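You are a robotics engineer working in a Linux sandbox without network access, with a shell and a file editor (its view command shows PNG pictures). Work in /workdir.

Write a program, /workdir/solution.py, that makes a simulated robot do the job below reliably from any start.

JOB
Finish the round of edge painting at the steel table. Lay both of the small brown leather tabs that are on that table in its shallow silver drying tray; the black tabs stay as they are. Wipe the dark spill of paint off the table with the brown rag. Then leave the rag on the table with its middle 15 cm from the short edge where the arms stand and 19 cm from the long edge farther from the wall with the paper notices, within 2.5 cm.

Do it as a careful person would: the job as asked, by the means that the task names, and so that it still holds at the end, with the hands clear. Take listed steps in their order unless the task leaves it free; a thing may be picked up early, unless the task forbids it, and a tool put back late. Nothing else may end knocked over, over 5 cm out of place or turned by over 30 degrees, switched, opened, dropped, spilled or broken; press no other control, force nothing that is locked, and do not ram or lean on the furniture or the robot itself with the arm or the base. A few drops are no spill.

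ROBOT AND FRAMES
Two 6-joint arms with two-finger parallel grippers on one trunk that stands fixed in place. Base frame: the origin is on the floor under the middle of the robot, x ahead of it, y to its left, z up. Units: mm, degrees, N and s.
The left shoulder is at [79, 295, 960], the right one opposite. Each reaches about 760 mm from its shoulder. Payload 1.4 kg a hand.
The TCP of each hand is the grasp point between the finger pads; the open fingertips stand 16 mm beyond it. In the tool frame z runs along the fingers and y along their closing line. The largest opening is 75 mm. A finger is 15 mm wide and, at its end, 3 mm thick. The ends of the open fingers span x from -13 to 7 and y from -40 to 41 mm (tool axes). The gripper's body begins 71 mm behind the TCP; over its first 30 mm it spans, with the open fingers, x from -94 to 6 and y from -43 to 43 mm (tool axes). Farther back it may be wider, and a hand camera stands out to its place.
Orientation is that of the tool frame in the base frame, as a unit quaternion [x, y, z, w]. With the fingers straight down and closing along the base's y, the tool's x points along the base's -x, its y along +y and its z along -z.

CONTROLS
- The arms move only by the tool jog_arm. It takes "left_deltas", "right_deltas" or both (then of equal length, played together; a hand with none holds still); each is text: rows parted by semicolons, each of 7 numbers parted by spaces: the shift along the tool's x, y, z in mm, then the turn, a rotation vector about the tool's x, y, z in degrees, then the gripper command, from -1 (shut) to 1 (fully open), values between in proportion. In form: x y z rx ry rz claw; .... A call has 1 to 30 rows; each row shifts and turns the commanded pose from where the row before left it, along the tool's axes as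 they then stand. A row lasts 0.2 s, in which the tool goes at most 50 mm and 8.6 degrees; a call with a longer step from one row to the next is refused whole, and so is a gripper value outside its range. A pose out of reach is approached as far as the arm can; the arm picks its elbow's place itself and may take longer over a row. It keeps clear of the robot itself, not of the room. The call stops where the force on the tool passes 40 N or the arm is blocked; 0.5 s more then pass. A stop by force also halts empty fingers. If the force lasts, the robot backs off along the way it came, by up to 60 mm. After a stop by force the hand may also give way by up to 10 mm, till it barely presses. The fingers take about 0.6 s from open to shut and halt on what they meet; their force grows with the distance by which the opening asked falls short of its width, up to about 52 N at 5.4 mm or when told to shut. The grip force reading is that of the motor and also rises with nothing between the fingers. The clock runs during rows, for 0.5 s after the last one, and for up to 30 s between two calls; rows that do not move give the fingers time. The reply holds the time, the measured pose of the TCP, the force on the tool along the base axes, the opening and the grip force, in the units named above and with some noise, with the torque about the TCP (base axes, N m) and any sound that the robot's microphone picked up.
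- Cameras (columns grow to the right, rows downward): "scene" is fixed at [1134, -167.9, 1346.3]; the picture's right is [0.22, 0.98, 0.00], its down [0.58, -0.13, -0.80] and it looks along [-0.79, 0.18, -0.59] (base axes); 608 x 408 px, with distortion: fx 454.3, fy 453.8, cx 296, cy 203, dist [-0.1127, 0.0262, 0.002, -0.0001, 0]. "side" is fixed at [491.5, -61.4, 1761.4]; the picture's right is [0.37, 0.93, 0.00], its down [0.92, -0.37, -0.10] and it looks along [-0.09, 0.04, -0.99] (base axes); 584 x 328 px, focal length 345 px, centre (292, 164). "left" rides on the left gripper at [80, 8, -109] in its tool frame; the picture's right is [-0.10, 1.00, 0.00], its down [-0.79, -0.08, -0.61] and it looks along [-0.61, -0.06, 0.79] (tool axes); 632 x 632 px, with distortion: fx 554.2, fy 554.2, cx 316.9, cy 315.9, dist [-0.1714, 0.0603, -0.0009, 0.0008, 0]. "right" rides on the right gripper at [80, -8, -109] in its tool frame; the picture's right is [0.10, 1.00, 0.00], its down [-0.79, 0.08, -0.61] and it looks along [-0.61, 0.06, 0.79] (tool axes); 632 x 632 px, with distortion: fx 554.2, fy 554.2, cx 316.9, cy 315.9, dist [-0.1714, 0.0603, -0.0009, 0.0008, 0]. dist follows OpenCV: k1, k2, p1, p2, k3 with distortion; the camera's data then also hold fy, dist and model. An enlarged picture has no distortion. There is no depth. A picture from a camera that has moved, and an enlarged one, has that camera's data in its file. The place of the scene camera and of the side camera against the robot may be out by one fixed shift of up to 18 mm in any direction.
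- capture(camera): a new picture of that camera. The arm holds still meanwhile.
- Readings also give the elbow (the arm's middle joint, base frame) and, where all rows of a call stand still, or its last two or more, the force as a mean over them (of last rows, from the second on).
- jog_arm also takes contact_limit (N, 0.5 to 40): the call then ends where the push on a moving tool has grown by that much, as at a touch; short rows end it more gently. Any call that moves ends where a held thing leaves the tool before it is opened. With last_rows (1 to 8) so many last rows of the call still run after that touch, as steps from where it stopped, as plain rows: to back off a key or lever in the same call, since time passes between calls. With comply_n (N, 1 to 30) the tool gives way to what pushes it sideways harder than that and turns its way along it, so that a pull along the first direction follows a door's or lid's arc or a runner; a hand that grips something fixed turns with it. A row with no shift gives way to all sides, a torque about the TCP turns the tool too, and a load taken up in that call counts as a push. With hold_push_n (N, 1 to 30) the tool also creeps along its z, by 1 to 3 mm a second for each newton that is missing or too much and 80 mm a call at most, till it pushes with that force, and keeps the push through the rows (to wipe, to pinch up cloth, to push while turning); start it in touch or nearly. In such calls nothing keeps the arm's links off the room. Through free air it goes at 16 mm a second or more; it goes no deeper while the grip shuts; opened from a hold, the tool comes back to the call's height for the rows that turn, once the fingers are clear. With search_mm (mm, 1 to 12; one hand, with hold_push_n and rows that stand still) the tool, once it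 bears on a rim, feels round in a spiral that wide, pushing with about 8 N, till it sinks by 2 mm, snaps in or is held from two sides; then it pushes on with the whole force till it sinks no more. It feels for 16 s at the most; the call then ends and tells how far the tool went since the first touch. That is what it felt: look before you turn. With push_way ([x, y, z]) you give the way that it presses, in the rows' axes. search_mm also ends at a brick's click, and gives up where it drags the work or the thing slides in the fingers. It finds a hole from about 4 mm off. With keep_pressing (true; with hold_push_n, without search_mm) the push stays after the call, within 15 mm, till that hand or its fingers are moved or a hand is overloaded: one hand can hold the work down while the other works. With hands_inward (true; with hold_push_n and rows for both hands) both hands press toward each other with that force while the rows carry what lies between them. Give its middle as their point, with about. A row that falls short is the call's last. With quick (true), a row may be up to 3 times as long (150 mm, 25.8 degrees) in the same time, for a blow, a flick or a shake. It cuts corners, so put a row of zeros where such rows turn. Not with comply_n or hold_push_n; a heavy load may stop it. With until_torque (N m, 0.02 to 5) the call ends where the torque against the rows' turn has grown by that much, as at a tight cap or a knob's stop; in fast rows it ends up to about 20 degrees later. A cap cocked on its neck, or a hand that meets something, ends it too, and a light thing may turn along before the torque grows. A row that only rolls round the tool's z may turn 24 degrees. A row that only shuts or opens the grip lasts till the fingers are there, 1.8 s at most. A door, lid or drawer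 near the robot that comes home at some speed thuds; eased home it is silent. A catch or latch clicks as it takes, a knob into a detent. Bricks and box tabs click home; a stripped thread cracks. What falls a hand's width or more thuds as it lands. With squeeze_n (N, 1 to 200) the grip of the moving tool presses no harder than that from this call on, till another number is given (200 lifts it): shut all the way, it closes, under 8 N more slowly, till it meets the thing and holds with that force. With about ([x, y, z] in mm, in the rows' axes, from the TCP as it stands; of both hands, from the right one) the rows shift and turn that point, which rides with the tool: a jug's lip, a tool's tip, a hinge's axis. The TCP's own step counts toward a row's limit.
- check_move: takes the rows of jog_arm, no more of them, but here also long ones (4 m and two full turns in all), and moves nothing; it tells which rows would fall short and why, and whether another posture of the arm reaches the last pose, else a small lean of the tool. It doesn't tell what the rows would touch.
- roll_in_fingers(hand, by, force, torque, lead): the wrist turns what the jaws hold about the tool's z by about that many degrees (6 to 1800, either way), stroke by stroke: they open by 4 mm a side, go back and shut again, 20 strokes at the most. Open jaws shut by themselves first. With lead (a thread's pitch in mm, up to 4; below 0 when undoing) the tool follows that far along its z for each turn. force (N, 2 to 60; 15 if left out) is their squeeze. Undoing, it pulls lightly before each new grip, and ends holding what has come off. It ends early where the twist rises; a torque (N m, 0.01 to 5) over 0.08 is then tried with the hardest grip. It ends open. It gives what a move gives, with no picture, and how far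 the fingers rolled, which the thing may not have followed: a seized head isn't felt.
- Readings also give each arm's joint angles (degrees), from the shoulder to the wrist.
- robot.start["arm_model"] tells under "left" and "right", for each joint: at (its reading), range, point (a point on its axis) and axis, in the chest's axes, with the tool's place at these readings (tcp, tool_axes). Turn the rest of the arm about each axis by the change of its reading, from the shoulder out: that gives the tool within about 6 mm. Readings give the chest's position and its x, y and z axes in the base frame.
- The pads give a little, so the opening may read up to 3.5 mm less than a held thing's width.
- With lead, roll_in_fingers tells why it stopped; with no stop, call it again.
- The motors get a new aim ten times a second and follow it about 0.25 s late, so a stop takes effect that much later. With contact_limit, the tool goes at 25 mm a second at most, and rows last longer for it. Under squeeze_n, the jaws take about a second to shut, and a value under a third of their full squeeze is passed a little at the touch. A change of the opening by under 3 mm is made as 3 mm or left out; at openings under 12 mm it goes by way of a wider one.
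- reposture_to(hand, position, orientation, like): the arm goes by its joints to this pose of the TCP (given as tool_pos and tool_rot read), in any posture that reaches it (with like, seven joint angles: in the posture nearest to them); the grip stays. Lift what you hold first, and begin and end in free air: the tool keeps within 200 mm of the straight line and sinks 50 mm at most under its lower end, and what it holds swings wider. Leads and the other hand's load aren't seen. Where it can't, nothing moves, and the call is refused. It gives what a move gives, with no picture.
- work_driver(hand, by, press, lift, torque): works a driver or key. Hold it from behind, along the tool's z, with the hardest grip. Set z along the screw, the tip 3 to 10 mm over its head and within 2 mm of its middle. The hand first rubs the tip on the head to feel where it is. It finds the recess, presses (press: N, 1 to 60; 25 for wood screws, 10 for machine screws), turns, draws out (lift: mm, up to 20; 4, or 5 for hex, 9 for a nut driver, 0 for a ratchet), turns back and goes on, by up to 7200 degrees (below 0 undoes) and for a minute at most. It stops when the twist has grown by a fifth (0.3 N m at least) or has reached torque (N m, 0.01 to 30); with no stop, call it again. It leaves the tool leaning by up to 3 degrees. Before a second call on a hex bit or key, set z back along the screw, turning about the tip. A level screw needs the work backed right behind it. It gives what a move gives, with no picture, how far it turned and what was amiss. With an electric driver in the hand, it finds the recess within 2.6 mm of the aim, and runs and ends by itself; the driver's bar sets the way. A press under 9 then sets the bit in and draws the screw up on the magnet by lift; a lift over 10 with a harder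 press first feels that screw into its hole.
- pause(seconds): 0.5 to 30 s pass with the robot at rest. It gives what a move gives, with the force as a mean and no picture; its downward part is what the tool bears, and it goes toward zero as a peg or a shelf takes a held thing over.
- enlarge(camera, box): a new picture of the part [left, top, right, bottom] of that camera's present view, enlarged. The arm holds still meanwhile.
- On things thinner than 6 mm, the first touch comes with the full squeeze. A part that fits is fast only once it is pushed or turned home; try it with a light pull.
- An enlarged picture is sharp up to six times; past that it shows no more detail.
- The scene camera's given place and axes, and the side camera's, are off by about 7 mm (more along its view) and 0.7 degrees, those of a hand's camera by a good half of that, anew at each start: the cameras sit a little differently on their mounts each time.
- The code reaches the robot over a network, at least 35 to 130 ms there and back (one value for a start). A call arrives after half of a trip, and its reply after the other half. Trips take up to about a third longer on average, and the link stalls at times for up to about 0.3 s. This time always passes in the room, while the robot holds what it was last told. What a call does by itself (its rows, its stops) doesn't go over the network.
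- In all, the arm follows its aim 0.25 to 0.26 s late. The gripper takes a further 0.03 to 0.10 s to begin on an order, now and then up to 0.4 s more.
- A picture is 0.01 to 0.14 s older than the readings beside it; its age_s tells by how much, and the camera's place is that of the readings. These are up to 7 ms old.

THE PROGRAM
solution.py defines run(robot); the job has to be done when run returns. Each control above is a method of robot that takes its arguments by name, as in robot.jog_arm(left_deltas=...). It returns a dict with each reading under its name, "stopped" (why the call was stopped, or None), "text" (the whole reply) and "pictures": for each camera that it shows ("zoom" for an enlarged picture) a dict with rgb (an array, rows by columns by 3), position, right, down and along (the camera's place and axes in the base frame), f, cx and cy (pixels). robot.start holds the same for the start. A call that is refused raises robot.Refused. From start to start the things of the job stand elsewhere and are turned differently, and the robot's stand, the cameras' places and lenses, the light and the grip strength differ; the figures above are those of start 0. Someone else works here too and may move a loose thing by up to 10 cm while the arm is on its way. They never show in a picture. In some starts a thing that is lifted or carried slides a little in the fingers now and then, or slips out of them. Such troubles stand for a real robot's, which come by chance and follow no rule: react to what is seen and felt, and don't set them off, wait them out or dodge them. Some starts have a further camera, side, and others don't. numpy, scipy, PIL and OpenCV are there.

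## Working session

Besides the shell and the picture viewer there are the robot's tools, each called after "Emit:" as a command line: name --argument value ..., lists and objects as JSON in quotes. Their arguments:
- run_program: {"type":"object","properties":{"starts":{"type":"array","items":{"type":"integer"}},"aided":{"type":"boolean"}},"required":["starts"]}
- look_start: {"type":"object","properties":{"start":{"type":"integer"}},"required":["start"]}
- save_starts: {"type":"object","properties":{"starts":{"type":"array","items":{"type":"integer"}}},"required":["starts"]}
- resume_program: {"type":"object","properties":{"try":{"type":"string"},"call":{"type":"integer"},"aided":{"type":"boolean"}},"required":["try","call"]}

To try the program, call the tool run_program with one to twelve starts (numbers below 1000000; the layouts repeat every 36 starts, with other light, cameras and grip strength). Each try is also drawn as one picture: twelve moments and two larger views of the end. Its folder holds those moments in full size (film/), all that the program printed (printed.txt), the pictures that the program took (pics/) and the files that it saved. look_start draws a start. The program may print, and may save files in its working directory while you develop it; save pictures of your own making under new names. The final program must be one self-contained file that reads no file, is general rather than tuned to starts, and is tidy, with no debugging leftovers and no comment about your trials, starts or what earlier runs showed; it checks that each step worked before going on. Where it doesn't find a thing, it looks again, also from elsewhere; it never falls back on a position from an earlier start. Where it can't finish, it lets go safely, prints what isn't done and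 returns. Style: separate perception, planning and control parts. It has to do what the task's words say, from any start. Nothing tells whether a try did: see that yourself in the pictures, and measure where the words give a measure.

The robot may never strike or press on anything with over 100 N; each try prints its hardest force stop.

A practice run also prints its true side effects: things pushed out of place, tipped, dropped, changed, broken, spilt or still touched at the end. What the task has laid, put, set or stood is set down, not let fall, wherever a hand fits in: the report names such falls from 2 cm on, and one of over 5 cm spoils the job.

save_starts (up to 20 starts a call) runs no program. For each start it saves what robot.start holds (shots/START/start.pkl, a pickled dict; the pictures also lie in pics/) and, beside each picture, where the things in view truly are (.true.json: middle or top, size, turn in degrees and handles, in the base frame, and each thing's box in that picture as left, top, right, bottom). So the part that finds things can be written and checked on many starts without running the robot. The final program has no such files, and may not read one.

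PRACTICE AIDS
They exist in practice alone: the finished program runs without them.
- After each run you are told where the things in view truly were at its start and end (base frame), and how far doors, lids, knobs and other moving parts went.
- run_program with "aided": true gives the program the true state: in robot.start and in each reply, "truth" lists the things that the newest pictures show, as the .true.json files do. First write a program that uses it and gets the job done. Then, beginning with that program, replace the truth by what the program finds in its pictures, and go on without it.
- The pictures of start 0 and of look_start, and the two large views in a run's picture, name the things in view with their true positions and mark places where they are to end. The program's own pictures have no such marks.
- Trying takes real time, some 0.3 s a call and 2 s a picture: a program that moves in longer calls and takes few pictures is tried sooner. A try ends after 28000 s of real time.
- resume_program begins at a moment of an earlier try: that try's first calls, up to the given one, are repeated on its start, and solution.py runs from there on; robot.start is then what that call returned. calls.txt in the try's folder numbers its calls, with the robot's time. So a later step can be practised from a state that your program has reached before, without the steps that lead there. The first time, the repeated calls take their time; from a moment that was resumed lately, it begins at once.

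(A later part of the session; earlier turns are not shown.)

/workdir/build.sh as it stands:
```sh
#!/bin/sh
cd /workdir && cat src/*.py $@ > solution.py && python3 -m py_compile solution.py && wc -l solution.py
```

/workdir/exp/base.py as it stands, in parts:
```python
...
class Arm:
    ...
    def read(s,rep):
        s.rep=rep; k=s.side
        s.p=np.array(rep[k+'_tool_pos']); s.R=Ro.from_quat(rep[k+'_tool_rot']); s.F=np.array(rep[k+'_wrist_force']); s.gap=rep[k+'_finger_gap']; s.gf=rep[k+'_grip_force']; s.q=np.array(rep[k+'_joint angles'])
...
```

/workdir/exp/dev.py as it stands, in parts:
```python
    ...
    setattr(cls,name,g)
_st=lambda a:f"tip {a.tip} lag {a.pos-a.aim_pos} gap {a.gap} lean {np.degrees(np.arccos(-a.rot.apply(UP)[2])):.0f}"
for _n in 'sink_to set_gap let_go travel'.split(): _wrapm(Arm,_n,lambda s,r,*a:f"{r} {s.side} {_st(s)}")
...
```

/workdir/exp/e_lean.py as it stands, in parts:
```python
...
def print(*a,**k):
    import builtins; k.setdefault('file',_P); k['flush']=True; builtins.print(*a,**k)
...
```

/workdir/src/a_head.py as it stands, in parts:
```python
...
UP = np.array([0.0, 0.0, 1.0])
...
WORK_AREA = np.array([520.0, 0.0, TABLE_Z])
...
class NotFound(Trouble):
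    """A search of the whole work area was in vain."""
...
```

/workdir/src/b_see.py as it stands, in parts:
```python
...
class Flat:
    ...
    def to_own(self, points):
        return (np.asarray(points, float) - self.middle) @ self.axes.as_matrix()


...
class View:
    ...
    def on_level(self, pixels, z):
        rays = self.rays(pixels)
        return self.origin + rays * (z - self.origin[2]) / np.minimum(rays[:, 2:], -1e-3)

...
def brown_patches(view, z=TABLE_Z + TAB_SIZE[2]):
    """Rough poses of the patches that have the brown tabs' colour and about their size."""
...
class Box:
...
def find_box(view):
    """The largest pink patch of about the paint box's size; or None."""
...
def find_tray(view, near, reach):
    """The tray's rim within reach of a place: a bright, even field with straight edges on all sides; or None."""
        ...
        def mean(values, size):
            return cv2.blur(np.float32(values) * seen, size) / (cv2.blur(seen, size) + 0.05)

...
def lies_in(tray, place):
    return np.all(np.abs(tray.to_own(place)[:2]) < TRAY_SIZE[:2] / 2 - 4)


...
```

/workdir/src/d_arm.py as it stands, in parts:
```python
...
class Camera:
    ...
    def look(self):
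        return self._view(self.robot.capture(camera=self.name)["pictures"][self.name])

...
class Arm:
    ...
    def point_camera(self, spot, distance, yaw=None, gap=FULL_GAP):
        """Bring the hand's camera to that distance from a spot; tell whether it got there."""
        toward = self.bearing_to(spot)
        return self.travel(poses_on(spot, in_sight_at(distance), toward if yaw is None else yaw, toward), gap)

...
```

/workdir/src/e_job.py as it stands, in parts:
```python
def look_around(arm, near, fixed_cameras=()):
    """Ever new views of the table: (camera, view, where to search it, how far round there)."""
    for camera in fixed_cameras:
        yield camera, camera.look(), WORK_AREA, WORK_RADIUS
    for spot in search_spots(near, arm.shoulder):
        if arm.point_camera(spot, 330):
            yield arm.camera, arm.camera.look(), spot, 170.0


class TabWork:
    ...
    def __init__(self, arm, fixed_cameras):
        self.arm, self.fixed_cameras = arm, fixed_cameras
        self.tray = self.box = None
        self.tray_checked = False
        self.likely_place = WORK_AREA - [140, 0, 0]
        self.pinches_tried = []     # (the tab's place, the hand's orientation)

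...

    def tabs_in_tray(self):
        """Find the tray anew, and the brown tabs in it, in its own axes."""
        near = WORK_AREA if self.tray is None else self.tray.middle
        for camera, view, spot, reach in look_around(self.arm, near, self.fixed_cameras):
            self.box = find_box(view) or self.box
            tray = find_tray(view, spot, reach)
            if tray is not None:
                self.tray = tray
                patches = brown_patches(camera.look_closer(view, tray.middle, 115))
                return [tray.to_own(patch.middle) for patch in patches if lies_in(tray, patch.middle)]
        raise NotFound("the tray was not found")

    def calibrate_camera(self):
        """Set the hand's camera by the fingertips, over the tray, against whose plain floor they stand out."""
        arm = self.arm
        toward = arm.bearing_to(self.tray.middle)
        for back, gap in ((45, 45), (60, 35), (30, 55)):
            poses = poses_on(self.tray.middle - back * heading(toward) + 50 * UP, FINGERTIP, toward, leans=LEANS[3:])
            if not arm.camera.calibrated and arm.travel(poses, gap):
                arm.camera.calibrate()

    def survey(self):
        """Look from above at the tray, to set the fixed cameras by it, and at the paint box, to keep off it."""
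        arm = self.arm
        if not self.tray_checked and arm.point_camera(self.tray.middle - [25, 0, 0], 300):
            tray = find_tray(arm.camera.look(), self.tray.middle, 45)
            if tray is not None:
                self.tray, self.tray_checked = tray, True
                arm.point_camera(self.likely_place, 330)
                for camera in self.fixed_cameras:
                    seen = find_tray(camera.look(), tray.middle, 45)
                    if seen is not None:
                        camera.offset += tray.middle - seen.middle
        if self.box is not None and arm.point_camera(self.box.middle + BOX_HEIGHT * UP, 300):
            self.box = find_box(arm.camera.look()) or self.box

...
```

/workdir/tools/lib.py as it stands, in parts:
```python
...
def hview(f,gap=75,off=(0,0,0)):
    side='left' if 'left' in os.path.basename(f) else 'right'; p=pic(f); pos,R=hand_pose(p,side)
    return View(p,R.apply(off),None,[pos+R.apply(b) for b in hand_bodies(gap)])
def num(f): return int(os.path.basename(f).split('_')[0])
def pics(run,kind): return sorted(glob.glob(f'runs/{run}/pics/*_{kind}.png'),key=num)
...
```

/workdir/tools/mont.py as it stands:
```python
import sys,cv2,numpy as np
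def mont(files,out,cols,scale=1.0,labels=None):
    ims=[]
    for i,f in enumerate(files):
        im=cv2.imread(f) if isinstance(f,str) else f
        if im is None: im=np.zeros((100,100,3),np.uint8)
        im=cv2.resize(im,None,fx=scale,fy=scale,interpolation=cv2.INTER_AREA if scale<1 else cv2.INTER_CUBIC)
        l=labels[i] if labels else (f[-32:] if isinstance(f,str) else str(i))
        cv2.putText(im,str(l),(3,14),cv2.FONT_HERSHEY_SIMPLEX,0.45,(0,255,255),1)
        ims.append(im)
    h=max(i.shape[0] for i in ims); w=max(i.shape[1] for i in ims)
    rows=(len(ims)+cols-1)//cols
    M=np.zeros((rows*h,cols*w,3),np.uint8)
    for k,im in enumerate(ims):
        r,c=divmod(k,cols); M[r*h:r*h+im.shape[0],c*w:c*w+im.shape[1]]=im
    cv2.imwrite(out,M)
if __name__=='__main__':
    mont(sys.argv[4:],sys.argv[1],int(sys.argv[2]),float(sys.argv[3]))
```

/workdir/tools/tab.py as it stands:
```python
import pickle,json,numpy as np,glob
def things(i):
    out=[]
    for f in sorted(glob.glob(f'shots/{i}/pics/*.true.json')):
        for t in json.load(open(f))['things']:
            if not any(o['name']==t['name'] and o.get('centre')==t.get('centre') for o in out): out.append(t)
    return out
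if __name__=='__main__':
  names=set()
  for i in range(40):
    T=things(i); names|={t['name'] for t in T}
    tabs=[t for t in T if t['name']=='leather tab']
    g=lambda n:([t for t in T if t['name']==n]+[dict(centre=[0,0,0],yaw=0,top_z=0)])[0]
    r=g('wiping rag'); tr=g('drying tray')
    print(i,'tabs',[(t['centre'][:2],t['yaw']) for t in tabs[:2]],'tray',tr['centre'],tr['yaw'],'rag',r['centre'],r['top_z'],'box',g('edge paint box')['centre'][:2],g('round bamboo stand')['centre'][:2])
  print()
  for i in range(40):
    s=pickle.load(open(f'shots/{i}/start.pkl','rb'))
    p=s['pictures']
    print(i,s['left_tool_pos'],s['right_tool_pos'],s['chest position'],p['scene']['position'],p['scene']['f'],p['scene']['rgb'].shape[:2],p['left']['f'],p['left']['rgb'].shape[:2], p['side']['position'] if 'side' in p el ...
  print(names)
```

```bash
cd /workdir; python3 - <<'E'
p='src/e_job.py'
s=open(p).read()
a=s.index("    def tabs_in_tray(self):"); b=s.index("    def calibrate_camera(self):")
s=s[:a]+'''    def tray_hints(self):
        """Places where the tray may be: where it was last, then where any camera makes it out."""
        if self.tray is not None:
            yield self.tray.middle
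        for _, view, spot, reach in look_around(self.arm, WORK_AREA, self.fixed_cameras):
            self.box = find_box(view) or self.box
            tray = find_tray(view, spot, reach)
            if tray is not None:
                yield tray.middle

    def tabs_in_tray(self):
        """Look at the tray anew, from above; tell the brown tabs in it, in its own axes."""
        for hint in self.tray_hints():
            if self.arm.point_camera(hint - [35, 0, 0], 310):
                view = self.arm.camera.look()
                tray = find_tray(view, hint, 45)
                if tray is not None:
                    self.tray = tray
                    return [tray.to_own(patch.middle) for patch in brown_patches(view) if lies_in(tray, patch.middle)]
        raise NotFound("the tray was not found")

'''+s[b:]
a=s.index("    def survey(self):"); b=s.index("        if self.box is not None and arm.point_camera")
s=s[:a]+'''    def survey(self):
        """With the hand's camera set, set the fixed cameras by the tray, and look at the paint box, to keep off it."""
        arm = self.arm
        if not self.surveyed:
            self.surveyed = True
            self.tabs_in_tray()
            arm.point_camera(self.likely_place, 330)
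            for camera in self.fixed_cameras:
                seen = find_tray(camera.look(), self.tray.middle, 45)
                if seen is not None:
                    camera.offset += self.tray.middle - seen.middle
'''+s[b:]
s=s.replace("self.tray_checked = False","self.surveyed = False")
open(p,'w').write(s)
E
grep -n "look_closer\|camera, view\|for _, view" src/*.py
```

```text
src/d_arm.py:16:    def look_closer(self, view, point, radius):
src/e_job.py:2:    """Ever new views of the table: (camera, view, where to search it, how far round there)."""
src/e_job.py:47:        for _, view, spot, reach in look_around(self.arm, WORK_AREA, self.fixed_cameras):
src/e_job.py:94:        return view, fit_tab(camera.look_closer(view, patch.middle, 24), Flat(patch.middle, guess.axes), same_slope)
src/e_job.py:104:        for _, view, spot, _ in look_around(self.arm, self.likely_place):
src/e_job.py:204:        for _, view, spot, reach in look_around(self.arm, self.rag_middle, self.fixed_cameras):
src/e_job.py:215:        for _, view, spot, reach in look_around(arm, beside_rag):
```

```bash
cd /workdir; python3 - <<'E'
p='src/e_job.py'
s=open(p).read()
s=s.replace("(camera, view, where to search it, how far round there)","(view, where to search it, how far round there)")
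s=s.replace("yield camera, camera.look(), WORK_AREA","yield camera.look(), WORK_AREA").replace("yield arm.camera, arm.camera.look(), spot","yield arm.camera.look(), spot")
s=s.replace("for _, view, spot,","for view, spot,").replace("tray = find_tray(view, hint, 45)","tray = find_tray(view, hint, 70)")
open(p,'w').write(s)
p='exp/dev.py'
s=open(p).read()
s=s.replace("np.arccos(-a.rot.apply(UP)[2])","np.arccos(min(1,-a.rot.apply(UP)[2]))")
open(p,'w').write(s)
E
./build.sh exp/dev.py
```

```text
1282 solution.py
```

Emit:
run_program --starts '[14,4,6,9,17,19,20,21]'

```text
start 14: the program ran to its end; ended at 294 s after 284 calls; force stops 0; side effects: none; picture: runs/031_start14/film.png
truly, at the start (base frame, mm): leather tab middle [342.0, -85.0, 751.0], turned -90.0 degrees; drying tray middle [550.0, -245.0, 758.0], turned 0.0 degrees; leather tab middle [366.0, -8.0, 751.0], turned -145.0 degrees; wiping rag middle [386.0, 143.0, 760.0], its own corners [[307.0, 187.0, 759.0], [312.0, 91.0, 762.0], [460.0, 70.0, 757.0], [452.0, 163.0, 760.0]], 39% lying open; steel table top [880.0, 80.0, 750.0], turned -90.0 degrees; pink box roller middle [308.0, -224.0, 794.0], turned to 0.0 degrees (shut 0.0, open 360.0); leather tab middle [449.0, 76.0, 751.0], turned -45.0 degrees; leather tab middle [389.0, 27.0, 751.0], turned -40.0 degrees; leather tab middle [297.0, 14.0, 751.0], turned -66.0 degrees; leather tab middle [320.0, 3.0, 751.0], turned -68.0 degrees; leather tab middle [274.0, 7.0, 751.0], turned -88.0 degrees; leather tab middle [432.0, 30.0, 754.0], turned 33.0 degrees; leather tab middle [420.0, 25.0, 752.0], turned 75.0 degrees; leather tab middle [397.0, 14.0, 753.0], turned -79.0 degrees; leather tab middle [469.0, 42.0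, 758.0], turned 1.0 degrees; edge paint box middle [310.0, -194.0, 788.0], turned -95.0 degrees
truly, at the end (base frame, mm): leather tab middle [568.0, -254.0, 753.0], turned -85.0 degrees; drying tray middle [552.0, -252.0, 758.0], turned 0.0 degrees; leather tab middle [510.0, -254.0, 753.0], turned -174.0 degrees; wiping rag middle [396.0, 271.0, 760.0], its own corners [[324.0, 318.0, 759.0], [322.0, 218.0, 762.0], [467.0, 198.0, 763.0], [463.0, 291.0, 759.0]], 40% lying open; steel table top [880.0, 80.0, 750.0], turned -90.0 degrees; pink box roller middle [308.0, -224.0, 794.0], turned to 0.0 degrees (shut 0.0, open 360.0); edge paint box middle [310.0, -194.0, 788.0], turned -95.0 degrees; round bamboo stand middle [324.0, -199.0, 759.0], turned -90.0 degrees; pink paint box flap middle [314.0, -152.0, 807.0], turned to -0.0 degrees (shut 0.0, open 115.0); leather tab middle [410.0, -144.0, 761.0], turned 11.0 degrees; leather tab middle [434.0, -164.0, 753.0], turned -30.0 degrees; leather tab middle [420.0, -153.0, 753.0], turned 18.0 degrees; leather tab middle [394.0, -136.0, 755.0], turned -35.0 degrees; leather tab middle [423.0, -146.0, 759.0], turned -12.0 degrees; leather tab middle [375.0, -118.0, 755.0], turned -63.0 degrees; leather tab middle [389.0, -123.0, 752.0], turned 10.0 degrees
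truly, parts that move: pink box roller turns from 0 (shut) to 360 (open) degrees: 0 at the start, 0 to 0 on the way, 0 at the end; pink paint box flap turns from 0 (shut) to 115 (open) degrees: -0 at the start, -0 to -0 on the way, -0 at the end
Done.
t 294.4 calls 284

start 4: the program ran to its end; ended at 294 s after 285 calls; force stops 0; side effects: none; picture: runs/031_start4/film.png
truly, at the start (base frame, mm): leather tab middle [318.0, -26.0, 751.0], turned -73.0 degrees; drying tray middle [550.0, -195.0, 758.0], turned 0.0 degrees; leather tab middle [372.0, 35.0, 751.0], turned -90.0 degrees; wiping rag middle [386.0, 193.0, 760.0], its own corners [[307.0, 237.0, 759.0], [312.0, 141.0, 762.0], [460.0, 120.0, 757.0], [452.0, 213.0, 760.0]], 39% lying open; steel table top [880.0, 130.0, 750.0], turned -90.0 degrees; pink paint box flap middle [314.0, -102.0, 807.0], turned to -0.0 degrees (shut 0.0, open 115.0); edge paint box middle [310.0, -144.0, 788.0], turned -95.0 degrees; pink box roller middle [308.0, -174.0, 794.0], turned to 0.0 degrees (shut 0.0, open 360.0); leather tab middle [290.0, -18.0, 751.0], turned -58.0 degrees; round bamboo stand middle [324.0, -149.0, 759.0], turned -90.0 degrees; leather tab middle [369.0, -46.0, 754.0], turned -45.0 degrees; leather tab middle [375.0, -68.0, 755.0], turned -63.0 degrees; leather tab middle [297.0, 64.0, 751.0], turned -66.0 degrees; leather tab middle [382.0, -26.0, 759.0], turned 2.0 degrees; leather tab middle [373.0, -32.0, 753.0], turned -13.0 degrees; leather tab middle [379.0, -28.0, 755.0], turned -7.0 degrees
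truly, at the end (base frame, mm): leather tab middle [575.0, -201.0, 753.0], turned -80.0 degrees; drying tray middle [552.0, -203.0, 758.0], turned 0.0 degrees; leather tab middle [511.0, -204.0, 753.0], turned -169.0 degrees; wiping rag middle [399.0, 324.0, 760.0], its own corners [[327.0, 373.0, 759.0], [324.0, 271.0, 756.0], [471.0, 253.0, 761.0], [466.0, 345.0, 759.0]], 40% lying open; steel table top [880.0, 130.0, 750.0], turned -90.0 degrees; pink box roller middle [308.0, -174.0, 794.0], turned to 0.0 degrees (shut 0.0, open 360.0); edge paint box middle [310.0, -144.0, 788.0], turned -95.0 degrees; round bamboo stand middle [324.0, -149.0, 759.0], turned -90.0 degrees; pink paint box flap middle [314.0, -102.0, 807.0], turned to -0.0 degrees (shut 0.0, open 115.0); leather tab middle [434.0, -114.0, 753.0], turned -30.0 degrees; leather tab middle [410.0, -94.0, 761.0], turned 11.0 degrees; leather tab middle [448.0, 124.0, 751.0], turned -40.0 degrees; leather tab middle [297.0, 64.0, 751.0], turned -66.0 degrees; leather tab middle [394.0, -86.0, 755.0], turned -35.0 degrees; leather tab middle [423.0, -96.0, 759.0], turned -12.0 degrees; leather tab middle [274.0, 57.0, 751.0], turned -88.0 degrees
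truly, parts that move: pink paint box flap turns from 0 (shut) to 115 (open) degrees: -0 at the start, -0 to -0 on the way, -0 at the end; pink box roller turns from 0 (shut) to 360 (open) degrees: 0 at the start, 0 to 0 on the way, 0 at the end
Done.
t 293.7 calls 285

start 6: the program ran to its end; ended at 358 s after 382 calls; force stops 0; side effects: none; picture: runs/031_start6/film.png
truly, at the start (base frame, mm): leather tab middle [442.0, -35.0, 751.0], turned -90.0 degrees; drying tray middle [650.0, -195.0, 758.0], turned 0.0 degrees; leather tab middle [472.0, 35.0, 751.0], turned -90.0 degrees; wiping rag middle [486.0, 193.0, 760.0], its own corners [[407.0, 237.0, 759.0], [412.0, 141.0, 762.0], [560.0, 120.0, 757.0], [552.0, 213.0, 760.0]], 39% lying open; steel table top [980.0, 130.0, 750.0], turned -90.0 degrees; leather tab middle [374.0, 57.0, 751.0], turned -88.0 degrees; leather tab middle [397.0, 64.0, 751.0], turned -66.0 degrees; leather tab middle [420.0, 53.0, 751.0], turned -68.0 degrees; pink box roller middle [408.0, -174.0, 794.0], turned to 0.0 degrees (shut 0.0, open 360.0); leather tab middle [390.0, -18.0, 751.0], turned -58.0 degrees; leather tab middle [489.0, 77.0, 751.0], turned -40.0 degrees; leather tab middle [497.0, 64.0, 753.0], turned -79.0 degrees; edge paint box middle [410.0, -144.0, 788.0], turned -95.0 degrees; leather tab middle [520.0, 75.0, 752.0], turned 75.0 degrees; leather tab middle [476.0, -2.0, 754.0], turned 37.0 degrees; leather tab middle [515.0, 52.0, 751.0], turned -96.0 degrees
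truly, at the end (base frame, mm): leather tab middle [616.0, -199.0, 753.0], turned -171.0 degrees; drying tray middle [651.0, -198.0, 758.0], turned 0.0 degrees; leather tab middle [680.0, -203.0, 753.0], turned -81.0 degrees; wiping rag middle [497.0, 320.0, 760.0], its own corners [[426.0, 371.0, 759.0], [420.0, 273.0, 762.0], [564.0, 245.0, 763.0], [564.0, 336.0, 759.0]], 40% lying open; steel table top [980.0, 130.0, 750.0], turned -90.0 degrees; pink box roller middle [408.0, -174.0, 794.0], turned to 0.0 degrees (shut 0.0, open 360.0); edge paint box middle [410.0, -144.0, 788.0], turned -95.0 degrees; round bamboo stand middle [424.0, -149.0, 759.0], turned -90.0 degrees; pink paint box flap middle [414.0, -102.0, 807.0], turned to -0.0 degrees (shut 0.0, open 115.0); leather tab middle [374.0, 57.0, 751.0], turned -88.0 degrees; leather tab middle [397.0, 64.0, 751.0], turned -66.0 degrees
truly, parts that move: pink box roller turns from 0 (shut) to 360 (open) degrees: 0 at the start, 0 to 0 on the way, 0 at the end; pink paint box flap turns from 0 (shut) to 115 (open) degrees: -0 at the start, -0 to -0 on the way, -0 at the end
Tabs: the tab is not to be seen where it was.
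Done.
t 357.4 calls 382

start 9: the program ran to its end; ended at 309 s after 297 calls; force stops 0; side effects: none; picture: runs/031_start9/film.png
truly, at the start (base frame, mm): leather tab middle [372.0, -31.0, 751.0], turned -72.0 degrees; drying tray middle [600.0, -195.0, 758.0], turned 0.0 degrees; leather tab middle [422.0, 35.0, 751.0], turned -90.0 degrees; wiping rag middle [436.0, 193.0, 760.0], its own corners [[357.0, 237.0, 759.0], [362.0, 141.0, 762.0], [510.0, 120.0, 757.0], [502.0, 213.0, 760.0]], 39% lying open; steel table top [930.0, 130.0, 750.0], turned -90.0 degrees; pink paint box flap middle [364.0, -102.0, 807.0], turned to -0.0 degrees (shut 0.0, open 115.0); edge paint box middle [360.0, -144.0, 788.0], turned -95.0 degrees; pink box roller middle [358.0, -174.0, 794.0], turned to 0.0 degrees (shut 0.0, open 360.0); round bamboo stand middle [374.0, -149.0, 759.0], turned -90.0 degrees; leather tab middle [340.0, -18.0, 751.0], turned -58.0 degrees; leather tab middle [425.0, -68.0, 755.0], turned -63.0 degrees; leather tab middle [419.0, -46.0, 754.0], turned -45.0 degrees; leather tab middle [423.0, -32.0, 753.0], turned -13.0 degrees; leather tab middle [434.0, -56.0, 752.0], turned 20.0 degrees; leather tab middle [432.0, -26.0, 759.0], turned 2.0 degrees; leather tab middle [443.0, -49.0, 759.0], turned -43.0 degrees
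truly, at the end (base frame, mm): leather tab middle [567.0, -192.0, 753.0], turned -166.0 degrees; drying tray middle [599.0, -195.0, 758.0], turned 0.0 degrees; leather tab middle [627.0, -199.0, 753.0], turned -169.0 degrees; wiping rag middle [447.0, 322.0, 760.0], its own corners [[374.0, 371.0, 760.0], [372.0, 271.0, 760.0], [515.0, 248.0, 766.0], [515.0, 339.0, 759.0]], 40% lying open; steel table top [930.0, 130.0, 750.0], turned -90.0 degrees; pink box roller middle [358.0, -174.0, 794.0], turned to 0.0 degrees (shut 0.0, open 360.0); edge paint box middle [360.0, -144.0, 788.0], turned -95.0 degrees; round bamboo stand middle [374.0, -149.0, 759.0], turned -90.0 degrees; pink paint box flap middle [364.0, -102.0, 807.0], turned to -0.0 degrees (shut 0.0, open 115.0); leather tab middle [347.0, 64.0, 751.0], turned -66.0 degrees; leather tab middle [324.0, 57.0, 751.0], turned -88.0 degrees; leather tab middle [460.0, -94.0, 761.0], turned 11.0 degrees; leather tab middle [444.0, -86.0, 755.0], turned -35.0 degrees; leather tab middle [484.0, -114.0, 753.0], turned -30.0 degrees; leather tab middle [470.0, -103.0, 753.0], turned 18.0 degrees; leather tab middle [370.0, 53.0, 751.0], turned -68.0 degrees
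truly, parts that move: pink paint box flap turns from 0 (shut) to 115 (open) degrees: -0 at the start, -0 to -0 on the way, -0 at the end; pink box roller turns from 0 (shut) to 360 (open) degrees: 0 at the start, 0 to 0 on the way, 0 at the end
Done.
t 308.5 calls 297

start 17: the program ran to its end; ended at 286 s after 281 calls; force stops 0; side effects: none; picture: runs/031_start17/film.png
truly, at the start (base frame, mm): leather tab middle [342.0, -35.0, 751.0], turned -90.0 degrees; drying tray middle [550.0, -195.0, 758.0], turned 0.0 degrees; leather tab middle [372.0, 35.0, 751.0], turned -90.0 degrees; wiping rag middle [386.0, 193.0, 760.0], its own corners [[307.0, 237.0, 759.0], [312.0, 141.0, 762.0], [460.0, 120.0, 757.0], [452.0, 213.0, 760.0]], 39% lying open; steel table top [880.0, 130.0, 750.0], turned -90.0 degrees; pink paint box flap middle [314.0, -102.0, 807.0], turned to -0.0 degrees (shut 0.0, open 115.0); edge paint box middle [310.0, -144.0, 788.0], turned -95.0 degrees; leather tab middle [290.0, -18.0, 751.0], turned -58.0 degrees; pink box roller middle [308.0, -174.0, 794.0], turned to 0.0 degrees (shut 0.0, open 360.0); leather tab middle [274.0, 57.0, 751.0], turned -88.0 degrees; leather tab middle [369.0, -46.0, 754.0], turned -45.0 degrees; leather tab middle [382.0, -26.0, 759.0], turned 2.0 degrees; leather tab middle [379.0, -28.0, 755.0], turned -7.0 degrees; leather tab middle [373.0, -32.0, 753.0], turned -13.0 degrees; leather tab middle [320.0, 53.0, 751.0], turned -68.0 degrees; leather tab middle [297.0, 64.0, 751.0], turned -66.0 degrees
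truly, at the end (base frame, mm): leather tab middle [570.0, -188.0, 753.0], turned -170.0 degrees; drying tray middle [547.0, -189.0, 758.0], turned 0.0 degrees; leather tab middle [507.0, -186.0, 753.0], turned -165.0 degrees; wiping rag middle [396.0, 322.0, 760.0], its own corners [[323.0, 371.0, 759.0], [322.0, 271.0, 761.0], [468.0, 250.0, 765.0], [463.0, 342.0, 759.0]], 40% lying open; steel table top [880.0, 130.0, 750.0], turned -90.0 degrees; pink box roller middle [308.0, -174.0, 794.0], turned to 0.0 degrees (shut 0.0, open 360.0); edge paint box middle [310.0, -144.0, 788.0], turned -95.0 degrees; round bamboo stand middle [324.0, -149.0, 759.0], turned -90.0 degrees; pink paint box flap middle [314.0, -102.0, 807.0], turned to -0.0 degrees (shut 0.0, open 115.0); leather tab middle [449.0, 125.0, 751.0], turned -44.0 degrees; leather tab middle [434.0, -114.0, 753.0], turned -29.0 degrees; leather tab middle [410.0, -94.0, 761.0], turned 11.0 degrees; leather tab middle [297.0, 64.0, 751.0], turned -66.0 degrees; leather tab middle [394.0, -87.0, 755.0], turned -35.0 degrees; leather tab middle [423.0, -96.0, 759.0], turned -12.0 degrees; leather tab middle [274.0, 57.0, 751.0], turned -88.0 degrees
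truly, parts that move: pink paint box flap turns from 0 (shut) to 115 (open) degrees: -0 at the start, -0 to -0 on the way, -0 at the end; pink box roller turns from 0 (shut) to 360 (open) degrees: 0 at the start, 0 to 0 on the way, 0 at the end
Done.
t 285.5 calls 281

start 19: the program ran to its end; ended at 303 s after 314 calls; force stops 0; side effects: none; picture: runs/031_start19/film.png
truly, at the start (base frame, mm): leather tab middle [442.0, -85.0, 751.0], turned -90.0 degrees; drying tray middle [650.0, -245.0, 758.0], turned 0.0 degrees; leather tab middle [472.0, -15.0, 751.0], turned -90.0 degrees; wiping rag middle [486.0, 143.0, 760.0], its own corners [[407.0, 187.0, 759.0], [412.0, 91.0, 762.0], [560.0, 70.0, 757.0], [552.0, 163.0, 760.0]], 39% lying open; steel table top [980.0, 80.0, 750.0], turned -90.0 degrees; pink paint box flap middle [414.0, -152.0, 807.0], turned to -0.0 degrees (shut 0.0, open 115.0); leather tab middle [390.0, -68.0, 751.0], turned -58.0 degrees; edge paint box middle [410.0, -194.0, 788.0], turned -95.0 degrees; leather tab middle [374.0, 7.0, 751.0], turned -88.0 degrees; pink box roller middle [408.0, -224.0, 794.0], turned to 0.0 degrees (shut 0.0, open 360.0); leather tab middle [396.0, 14.0, 751.0], turned -66.0 degrees; leather tab middle [420.0, 3.0, 751.0], turned -68.0 degrees; leather tab middle [469.0, -96.0, 754.0], turned -45.0 degrees; round bamboo stand middle [424.0, -198.0, 759.0], turned -90.0 degrees; leather tab middle [473.0, -82.0, 753.0], turned -13.0 degrees; leather tab middle [482.0, -75.0, 759.0], turned 2.0 degrees
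truly, at the end (base frame, mm): leather tab middle [620.0, -250.0, 753.0], turned -89.0 degrees; drying tray middle [652.0, -249.0, 758.0], turned 0.0 degrees; leather tab middle [699.0, -239.0, 753.0], turned -176.0 degrees; wiping rag middle [497.0, 273.0, 760.0], its own corners [[425.0, 323.0, 760.0], [421.0, 223.0, 762.0], [565.0, 197.0, 764.0], [565.0, 289.0, 759.0]], 40% lying open; steel table top [980.0, 80.0, 750.0], turned -90.0 degrees; pink box roller middle [408.0, -224.0, 794.0], turned to 0.0 degrees (shut 0.0, open 360.0); edge paint box middle [410.0, -194.0, 788.0], turned -95.0 degrees; round bamboo stand middle [424.0, -198.0, 759.0], turned -90.0 degrees; pink paint box flap middle [414.0, -152.0, 807.0], turned to -0.0 degrees (shut 0.0, open 115.0); leather tab middle [494.0, -136.0, 755.0], turned -35.0 degrees; leather tab middle [510.0, -144.0, 761.0], turned 11.0 degrees; leather tab middle [475.0, -118.0, 755.0], turned -63.0 degrees; leather tab middle [390.0, -68.0, 751.0], turned -58.0 degrees; leather tab middle [489.0, -123.0, 752.0], turned 10.0 degrees; leather tab middle [534.0, -164.0, 753.0], turned -30.0 degrees; leather tab middle [523.0, -146.0, 759.0], turned -12.0 degrees
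truly, parts that move: pink paint box flap turns from 0 (shut) to 115 (open) degrees: -0 at the start, -0 to -0 on the way, -0 at the end; pink box roller turns from 0 (shut) to 360 (open) degrees: 0 at the start, 0 to 0 on the way, 0 at the end
Done.
t 302.6 calls 314

start 20: the program ran to its end; ended at 321 s after 319 calls; force stops 0; side effects: none; picture: runs/031_start20/film.png
truly, at the start (base frame, mm): leather tab middle [442.0, -135.0, 751.0], turned -90.0 degrees; drying tray middle [650.0, -295.0, 758.0], turned 0.0 degrees; leather tab middle [472.0, -65.0, 751.0], turned -90.0 degrees; wiping rag middle [486.0, 93.0, 760.0], its own corners [[407.0, 137.0, 759.0], [412.0, 41.0, 762.0], [560.0, 20.0, 757.0], [552.0, 113.0, 760.0]], 39% lying open; steel table top [980.0, 30.0, 750.0], turned -90.0 degrees; pink paint box flap middle [414.0, -202.0, 807.0], turned to -0.0 degrees (shut 0.0, open 115.0); leather tab middle [390.0, -118.0, 751.0], turned -58.0 degrees; leather tab middle [374.0, -43.0, 751.0], turned -88.0 degrees; edge paint box middle [410.0, -244.0, 788.0], turned -95.0 degrees; leather tab middle [396.0, -36.0, 751.0], turned -66.0 degrees; leather tab middle [420.0, -47.0, 751.0], turned -68.0 degrees; pink box roller middle [408.0, -274.0, 794.0], turned to 0.0 degrees (shut 0.0, open 360.0); leather tab middle [469.0, -146.0, 754.0], turned -45.0 degrees; leather tab middle [473.0, -132.0, 753.0], turned -13.0 degrees; leather tab middle [482.0, -126.0, 759.0], turned 2.0 degrees; leather tab middle [476.0, -102.0, 754.0], turned 37.0 degrees
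truly, at the end (base frame, mm): leather tab middle [699.0, -295.0, 753.0], turned -90.0 degrees; drying tray middle [652.0, -297.0, 758.0], turned 0.0 degrees; leather tab middle [627.0, -298.0, 753.0], turned 179.0 degrees; wiping rag middle [503.0, 226.0, 760.0], its own corners [[427.0, 270.0, 759.0], [434.0, 168.0, 760.0], [580.0, 159.0, 764.0], [568.0, 250.0, 759.0]], 40% lying open; steel table top [980.0, 30.0, 750.0], turned -90.0 degrees; pink box roller middle [408.0, -274.0, 794.0], turned to 0.0 degrees (shut 0.0, open 360.0); edge paint box middle [410.0, -244.0, 788.0], turned -95.0 degrees; pink paint box flap middle [414.0, -202.0, 807.0], turned to -0.0 degrees (shut 0.0, open 115.0); round bamboo stand middle [424.0, -249.0, 759.0], turned -90.0 degrees; leather tab middle [390.0, -118.0, 751.0], turned -58.0 degrees; leather tab middle [494.0, -187.0, 755.0], turned -35.0 degrees; leather tab middle [475.0, -168.0, 755.0], turned -63.0 degrees; leather tab middle [510.0, -194.0, 761.0], turned 11.0 degrees; leather tab middle [489.0, -173.0, 752.0], turned 10.0 degrees; leather tab middle [520.0, -203.0, 753.0], turned 18.0 degrees; leather tab middle [523.0, -196.0, 759.0], turned -12.0 degrees
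truly, parts that move: pink paint box flap turns from 0 (shut) to 115 (open) degrees: -0 at the start, -0 to -0 on the way, -0 at the end; pink box roller turns from 0 (shut) to 360 (open) degrees: 0 at the start, 0 to 0 on the way, 0 at the end
Done.
t 321.1 calls 319

start 21: the program ran to its end; ended at 319 s after 319 calls; force stops 0; side effects: none; picture: runs/031_start21/film.png
truly, at the start (base frame, mm): leather tab middle [392.0, -135.0, 751.0], turned -90.0 degrees; drying tray middle [600.0, -295.0, 758.0], turned 0.0 degrees; leather tab middle [422.0, -65.0, 751.0], turned -90.0 degrees; wiping rag middle [436.0, 93.0, 760.0], its own corners [[357.0, 137.0, 759.0], [362.0, 41.0, 762.0], [510.0, 20.0, 757.0], [502.0, 113.0, 760.0]], 39% lying open; steel table top [930.0, 30.0, 750.0], turned -90.0 degrees; pink paint box flap middle [364.0, -202.0, 807.0], turned to -0.0 degrees (shut 0.0, open 115.0); leather tab middle [340.0, -118.0, 751.0], turned -58.0 degrees; edge paint box middle [360.0, -244.0, 788.0], turned -95.0 degrees; pink box roller middle [358.0, -274.0, 794.0], turned to 0.0 degrees (shut 0.0, open 360.0); leather tab middle [324.0, -43.0, 751.0], turned -88.0 degrees; leather tab middle [346.0, -36.0, 751.0], turned -66.0 degrees; leather tab middle [370.0, -47.0, 751.0], turned -68.0 degrees; leather tab middle [419.0, -146.0, 754.0], turned -45.0 degrees; leather tab middle [432.0, -126.0, 759.0], turned 2.0 degrees; leather tab middle [429.0, -128.0, 755.0], turned -7.0 degrees; leather tab middle [423.0, -132.0, 753.0], turned -13.0 degrees
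truly, at the end (base frame, mm): leather tab middle [633.0, -293.0, 753.0], turned -176.0 degrees; drying tray middle [603.0, -286.0, 758.0], turned 0.0 degrees; leather tab middle [563.0, -284.0, 753.0], turned 179.0 degrees; wiping rag middle [449.0, 227.0, 760.0], its own corners [[375.0, 274.0, 759.0], [374.0, 174.0, 761.0], [522.0, 155.0, 757.0], [517.0, 247.0, 759.0]], 40% lying open; steel table top [930.0, 30.0, 750.0], turned -90.0 degrees; pink box roller middle [358.0, -274.0, 794.0], turned to 0.0 degrees (shut 0.0, open 360.0); edge paint box middle [360.0, -244.0, 788.0], turned -95.0 degrees; pink paint box flap middle [364.0, -202.0, 807.0], turned to -0.0 degrees (shut 0.0, open 115.0); round bamboo stand middle [374.0, -249.0, 759.0], turned -90.0 degrees; leather tab middle [443.0, -188.0, 755.0], turned -30.0 degrees; leather tab middle [422.0, -170.0, 753.0], turned -52.0 degrees; leather tab middle [460.0, -194.0, 761.0], turned 11.0 degrees; leather tab middle [470.0, -203.0, 753.0], turned 18.0 degrees; leather tab middle [439.0, -173.0, 753.0], turned 10.0 degrees; leather tab middle [484.0, -214.0, 753.0], turned -30.0 degrees; leather tab middle [473.0, -196.0, 759.0], turned -12.0 degrees
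truly, parts that move: pink paint box flap turns from 0 (shut) to 115 (open) degrees: -0 at the start, -0 to -0 on the way, -0 at the end; pink box roller turns from 0 (shut) to 360 (open) degrees: 0 at the start, 0 to 0 on the way, 0 at the end
Done.
t 318.8 calls 319
```

```bash
cd /workdir; cat > tools/ends.py <<'E'
import sys,glob,cv2,numpy as np
fs=[sorted(glob.glob(r+'/film/*.png'))[-1] for p in sys.argv[1:] for r in sorted(glob.glob('runs/'+p+'_*'))]
ims=[]
for f in fs:
    im=cv2.imread(f); h,w=im.shape[:2]; im=im[int(h*.38):,int(w*.12):int(w*.95)]; im=cv2.resize(im,(400,200),interpolation=cv2.INTER_AREA)
    cv2.putText(im,f.split('/')[1],(3,14),0,0.5,(0,255,255),1); ims.append(im)
while len(ims)%4: ims.append(ims[0]*0)
cv2.imwrite('view/ends.png',np.vstack([np.hstack(ims[i:i+4]) for i in range(0,len(ims),4)]))
E
python3 tools/ends.py 030 031; grep -v "sink_to\|set_gap\|travel" runs/031_start6/trace.txt | cut -c1-170 | sed -n 20,48p; grep -h "stain_left\|find_spill" runs/031_*/trace.txt | awk '{print $(NF)}' | tr '\n' ' '
```

```text
[ 83   71.9] find_tray -> None
[ 84   71.9] find_tray -> None
[100   95.0] let_go None right tip [ 599.4 -199.9  835.7] lag [ 0.6  0.1 -4.7] gap 25.1 lean 24
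[106   97.2] find_tray -> Flat([ 650.8 -195.9  766. ] yaw 0 tilt [0. 0.])
[106   97.2] tabs_in_tray [array([-26. ,  -2.1, -14. ])] box (array([ 415.9, -125.8,  750. ]), 13656)
[134  110.2] fit_tab -> Flat([470.4  39.7 757.3] yaw 89 tilt [ 0.2 -0.1])
[138  114.5] survey (array([ 415.8, -122.9,  750. ]), 13296)
[144  114.5] choose_pinch Pinch(yaw 0 spot [0. 0.] gap 22.0 m 1.9 lean 18)
[147  119.0] fit_tab -> Flat([468.5  40.4 757. ] yaw 89 tilt [ 0.7 -0.1])
[162  137.2] reach_round TROUBLE the tab is not to be seen where it was
[162  137.2] pick_up TROUBLE the tab is not to be seen where it was
[164  140.2] let_go None right tip [458.8  34.3 832.7] lag [ 1.1 -0.4 -7. ] gap 21.6 lean 17
[170  143.9] find_tray -> Flat([ 647.6 -198.7  766. ] yaw -3 tilt [0. 0.])
[170  143.9] tabs_in_tray [array([-23.2,  -0.2, -14. ])] box (array([ 415.8, -122.9,  750. ]), 13296)
[181  149.8] fit_tab -> Flat([468.9  40.2 757.1] yaw 89 tilt [0.5 0.1])
[185  154.2] survey (array([ 415.7, -122.9,  750. ]), 13300)
[198  154.2] choose_pinch Pinch(yaw 270 spot [ 0. -0.] gap 37.0 m 0.1 lean 18)
[201  159.1] fit_tab -> Flat([469.7  41.9 757.1] yaw 89 tilt [ 0.5 -0.4])
[211  171.4] fit_tab -> Flat([470.4  40.7 756.4] yaw 89 tilt [ 0.5 -0.4])
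[211  171.4] is_over True [-1.   0.7 12. ] Pinch(yaw 270 spot [ 0. -0.] gap 37.0 m 1.2 lean 18)
[225  186.6] reach_round tip [474.4  41.7 755. ] lag [ 3.5  4.  11.7] gap 35.0 lean 19
[229  193.1] is_brown_at -> True
[229  193.1] pick_up tip [470.9  38.7 784.5] lag [-3.  -1.7 -9.3] gap 29.9 lean 17
[249  199.4] carry_over tip [ 682.6 -201.5  796.5] lag [-0.2 -0.8  8.4] gap 29.9 lean 37
[250  199.4] find_tray -> None
[251  199.4] find_tray -> None
[268  224.0] let_go None right tip [ 667.9 -203.7  836.7] lag [ 0.2  0.9 -5.3] gap 40.9 lean 36
[274  226.7] find_tray -> Flat([ 650.4 -201.9  766. ] yaw -3 tilt [0. 0.])
[274  226.7] tabs_in_tray [array([ 41.8,   0.8, -14. ]), array([-24.7,   3.2, -14. ])] box (array([ 415.7, -122.9,  750. ]), 13300)
1.00) 0.88) 0.0013498068 0.007933617 1.00) 0.99) 0.0034053326 0.0066298246 1.00) 0.98) 0.0052707195 0.008099079 1.00) 0.97) 0.0032613277 0.007340431 1.00) 1.00) 0.0032907724 0.009215951 1.00) 0.94) 0.0042330027 0.005574584 1.00) 0.94) 0.004999876 0.012469888 1.00) 0.99) 0.0048270226 0.009067297 
```

View /workdir/view/ends.png

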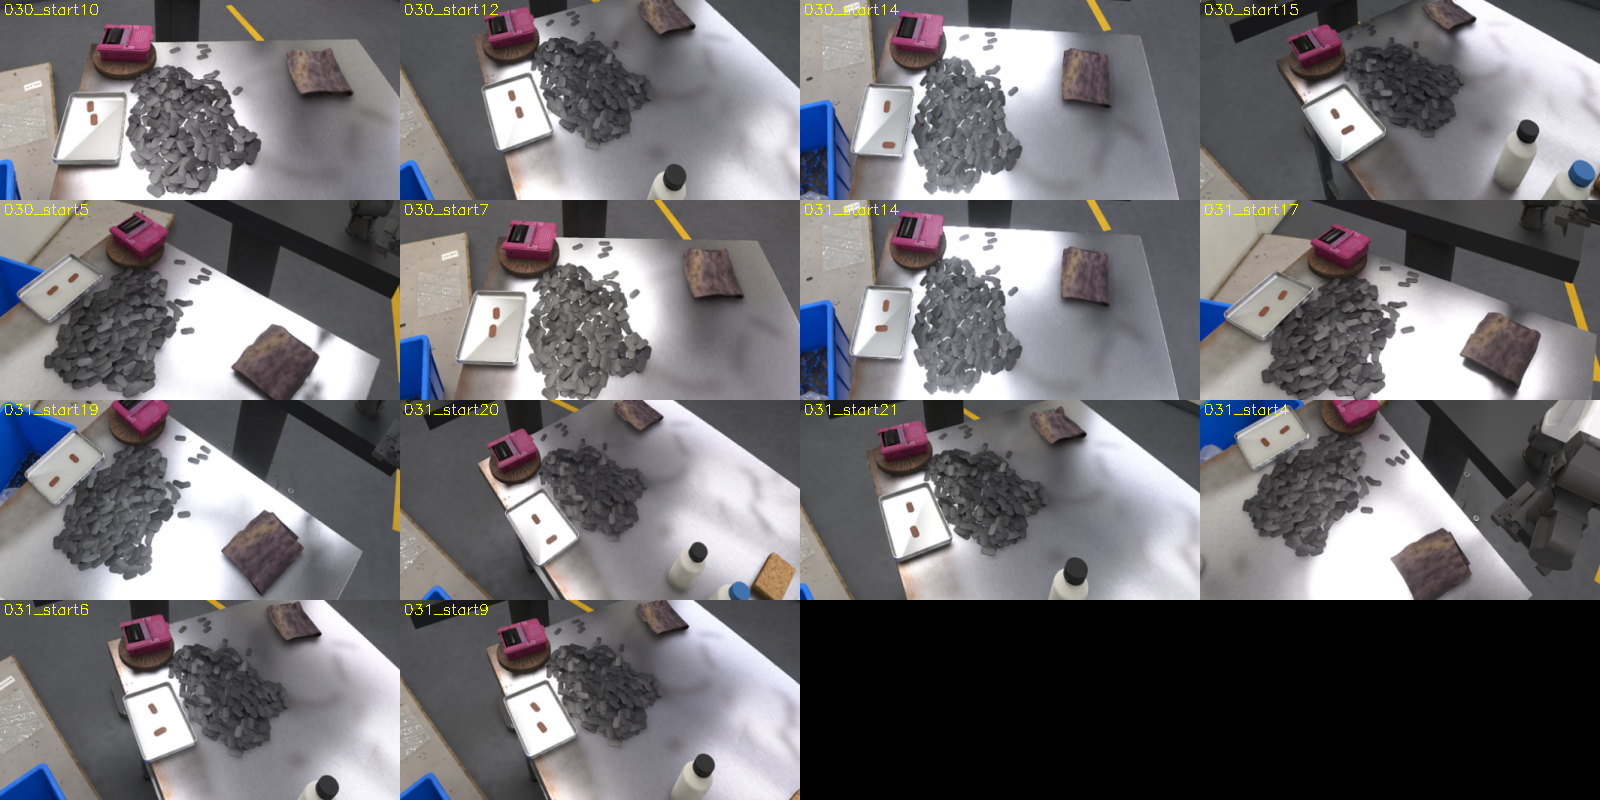

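```bash
cd /workdir; ls runs/031_start6/pics | grep png | tr '\n' ' ' | cut -c1-900; echo; sed -n '/\[147/,/\[164/p' runs/031_start6/trace.txt | cut -c1-150; python3 - <<'E'
exec(open('tools/lib.py').read())
fs=[f for f in pics('031_start6','right') if 160<num(f)<190]; print(fs)
for f in fs:
    v=hview(f,22); print(f,[(p.middle) for p in brown_patches(v,756)])
mont('view/a.png',2,0.8,fs[-3:-1]) if False else None
E
```

```text
000_left.png 000_right.png 000_scene.png 000_side.png 002_scene.png 009_right.png 013_right.png 018_right.png 022_right.png 023_zoom.png 024_right.png 025_zoom.png 032_right.png 036_scene.png 037_side.png 040_right.png 044_right.png 045_zoom.png 057_right.png 058_zoom.png 077_right.png 094_scene.png 095_side.png 121_right.png 126_right.png 134_right.png 140_right.png 145_right.png 150_right.png 151_zoom.png 156_right.png 164_right.png 165_zoom.png 183_right.png 192_right.png 197_right.png 202_right.png 203_zoom.png 208_right.png 223_right.png 224_zoom.png 235_right.png 236_zoom.png 256_right.png 277_scene.png 278_side.png 303_right.png 305_scene.png 308_left.png 309_left.png 312_left.png 316_left.png 319_left.png 371_left.png 374_left.png 378_left.png 380_scene.png 381_side.png 385_left.png 388_left.png 414_left.png 416_scene.png 417_side.png 

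[147  119.0] fit_tab -> Flat([468.5  40.4 757. ] yaw 89 tilt [ 0.7 -0.1])
[148  122.0] set_gap None right tip [470.9  42.3 804.5] lag [ 0.2 -0.2  1.3] gap 21.6 lean 18
[161  137.2] sink_to False right tip [468.6  43.3 762.7] lag [1.2 0.5 2.5] gap 21.6 lean 18
[162  137.2] reach_round TROUBLE the tab is not to be seen where it was
[162  137.2] pick_up TROUBLE the tab is not to be seen where it was
[164  140.2] let_go None right tip [458.8  34.3 832.7] lag [ 1.1 -0.4 -7. ] gap 21.6 lean 17
['runs/031_start6/pics/164_right.png', 'runs/031_start6/pics/183_right.png']
runs/031_start6/pics/164_right.png [array([467.94,  44.91, 756.  ])]
runs/031_start6/pics/183_right.png []
```

```bash
cd /workdir; python3 tools/mont.py view/a.png 2 0.9 runs/031_start6/pics/164_right.png runs/031_start6/pics/183_right.png; python3 - <<'E'
exec(open('tools/lib.py').read())
v=hview('runs/031_start6/pics/183_right.png',22); print(v.cast)
mask = np.uint8((view.red > 0.22) & (view.yellow > 0.07)) if False else np.uint8((v.red > 0.22) & (v.yellow > 0.07))
for o in cv2.findContours(mask, cv2.RETR_EXTERNAL, cv2.CHAIN_APPROX_NONE)[0]:
    if len(o)<30: continue
    m=cv2.moments(np.float32(v.on_level(o,757)[:,:2])); ins=cv2.drawContours(np.zeros_like(mask), [o], 0, 1, -1) > 0
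    print(o.mean(0),m['m00'],np.median(v.red[ins]),np.median(v.yellow[ins]))
E
```

```text
[-0.   -0.05]
[[322.54 239.43]] 416.72882880465477 0.26470685 0.13520741
```

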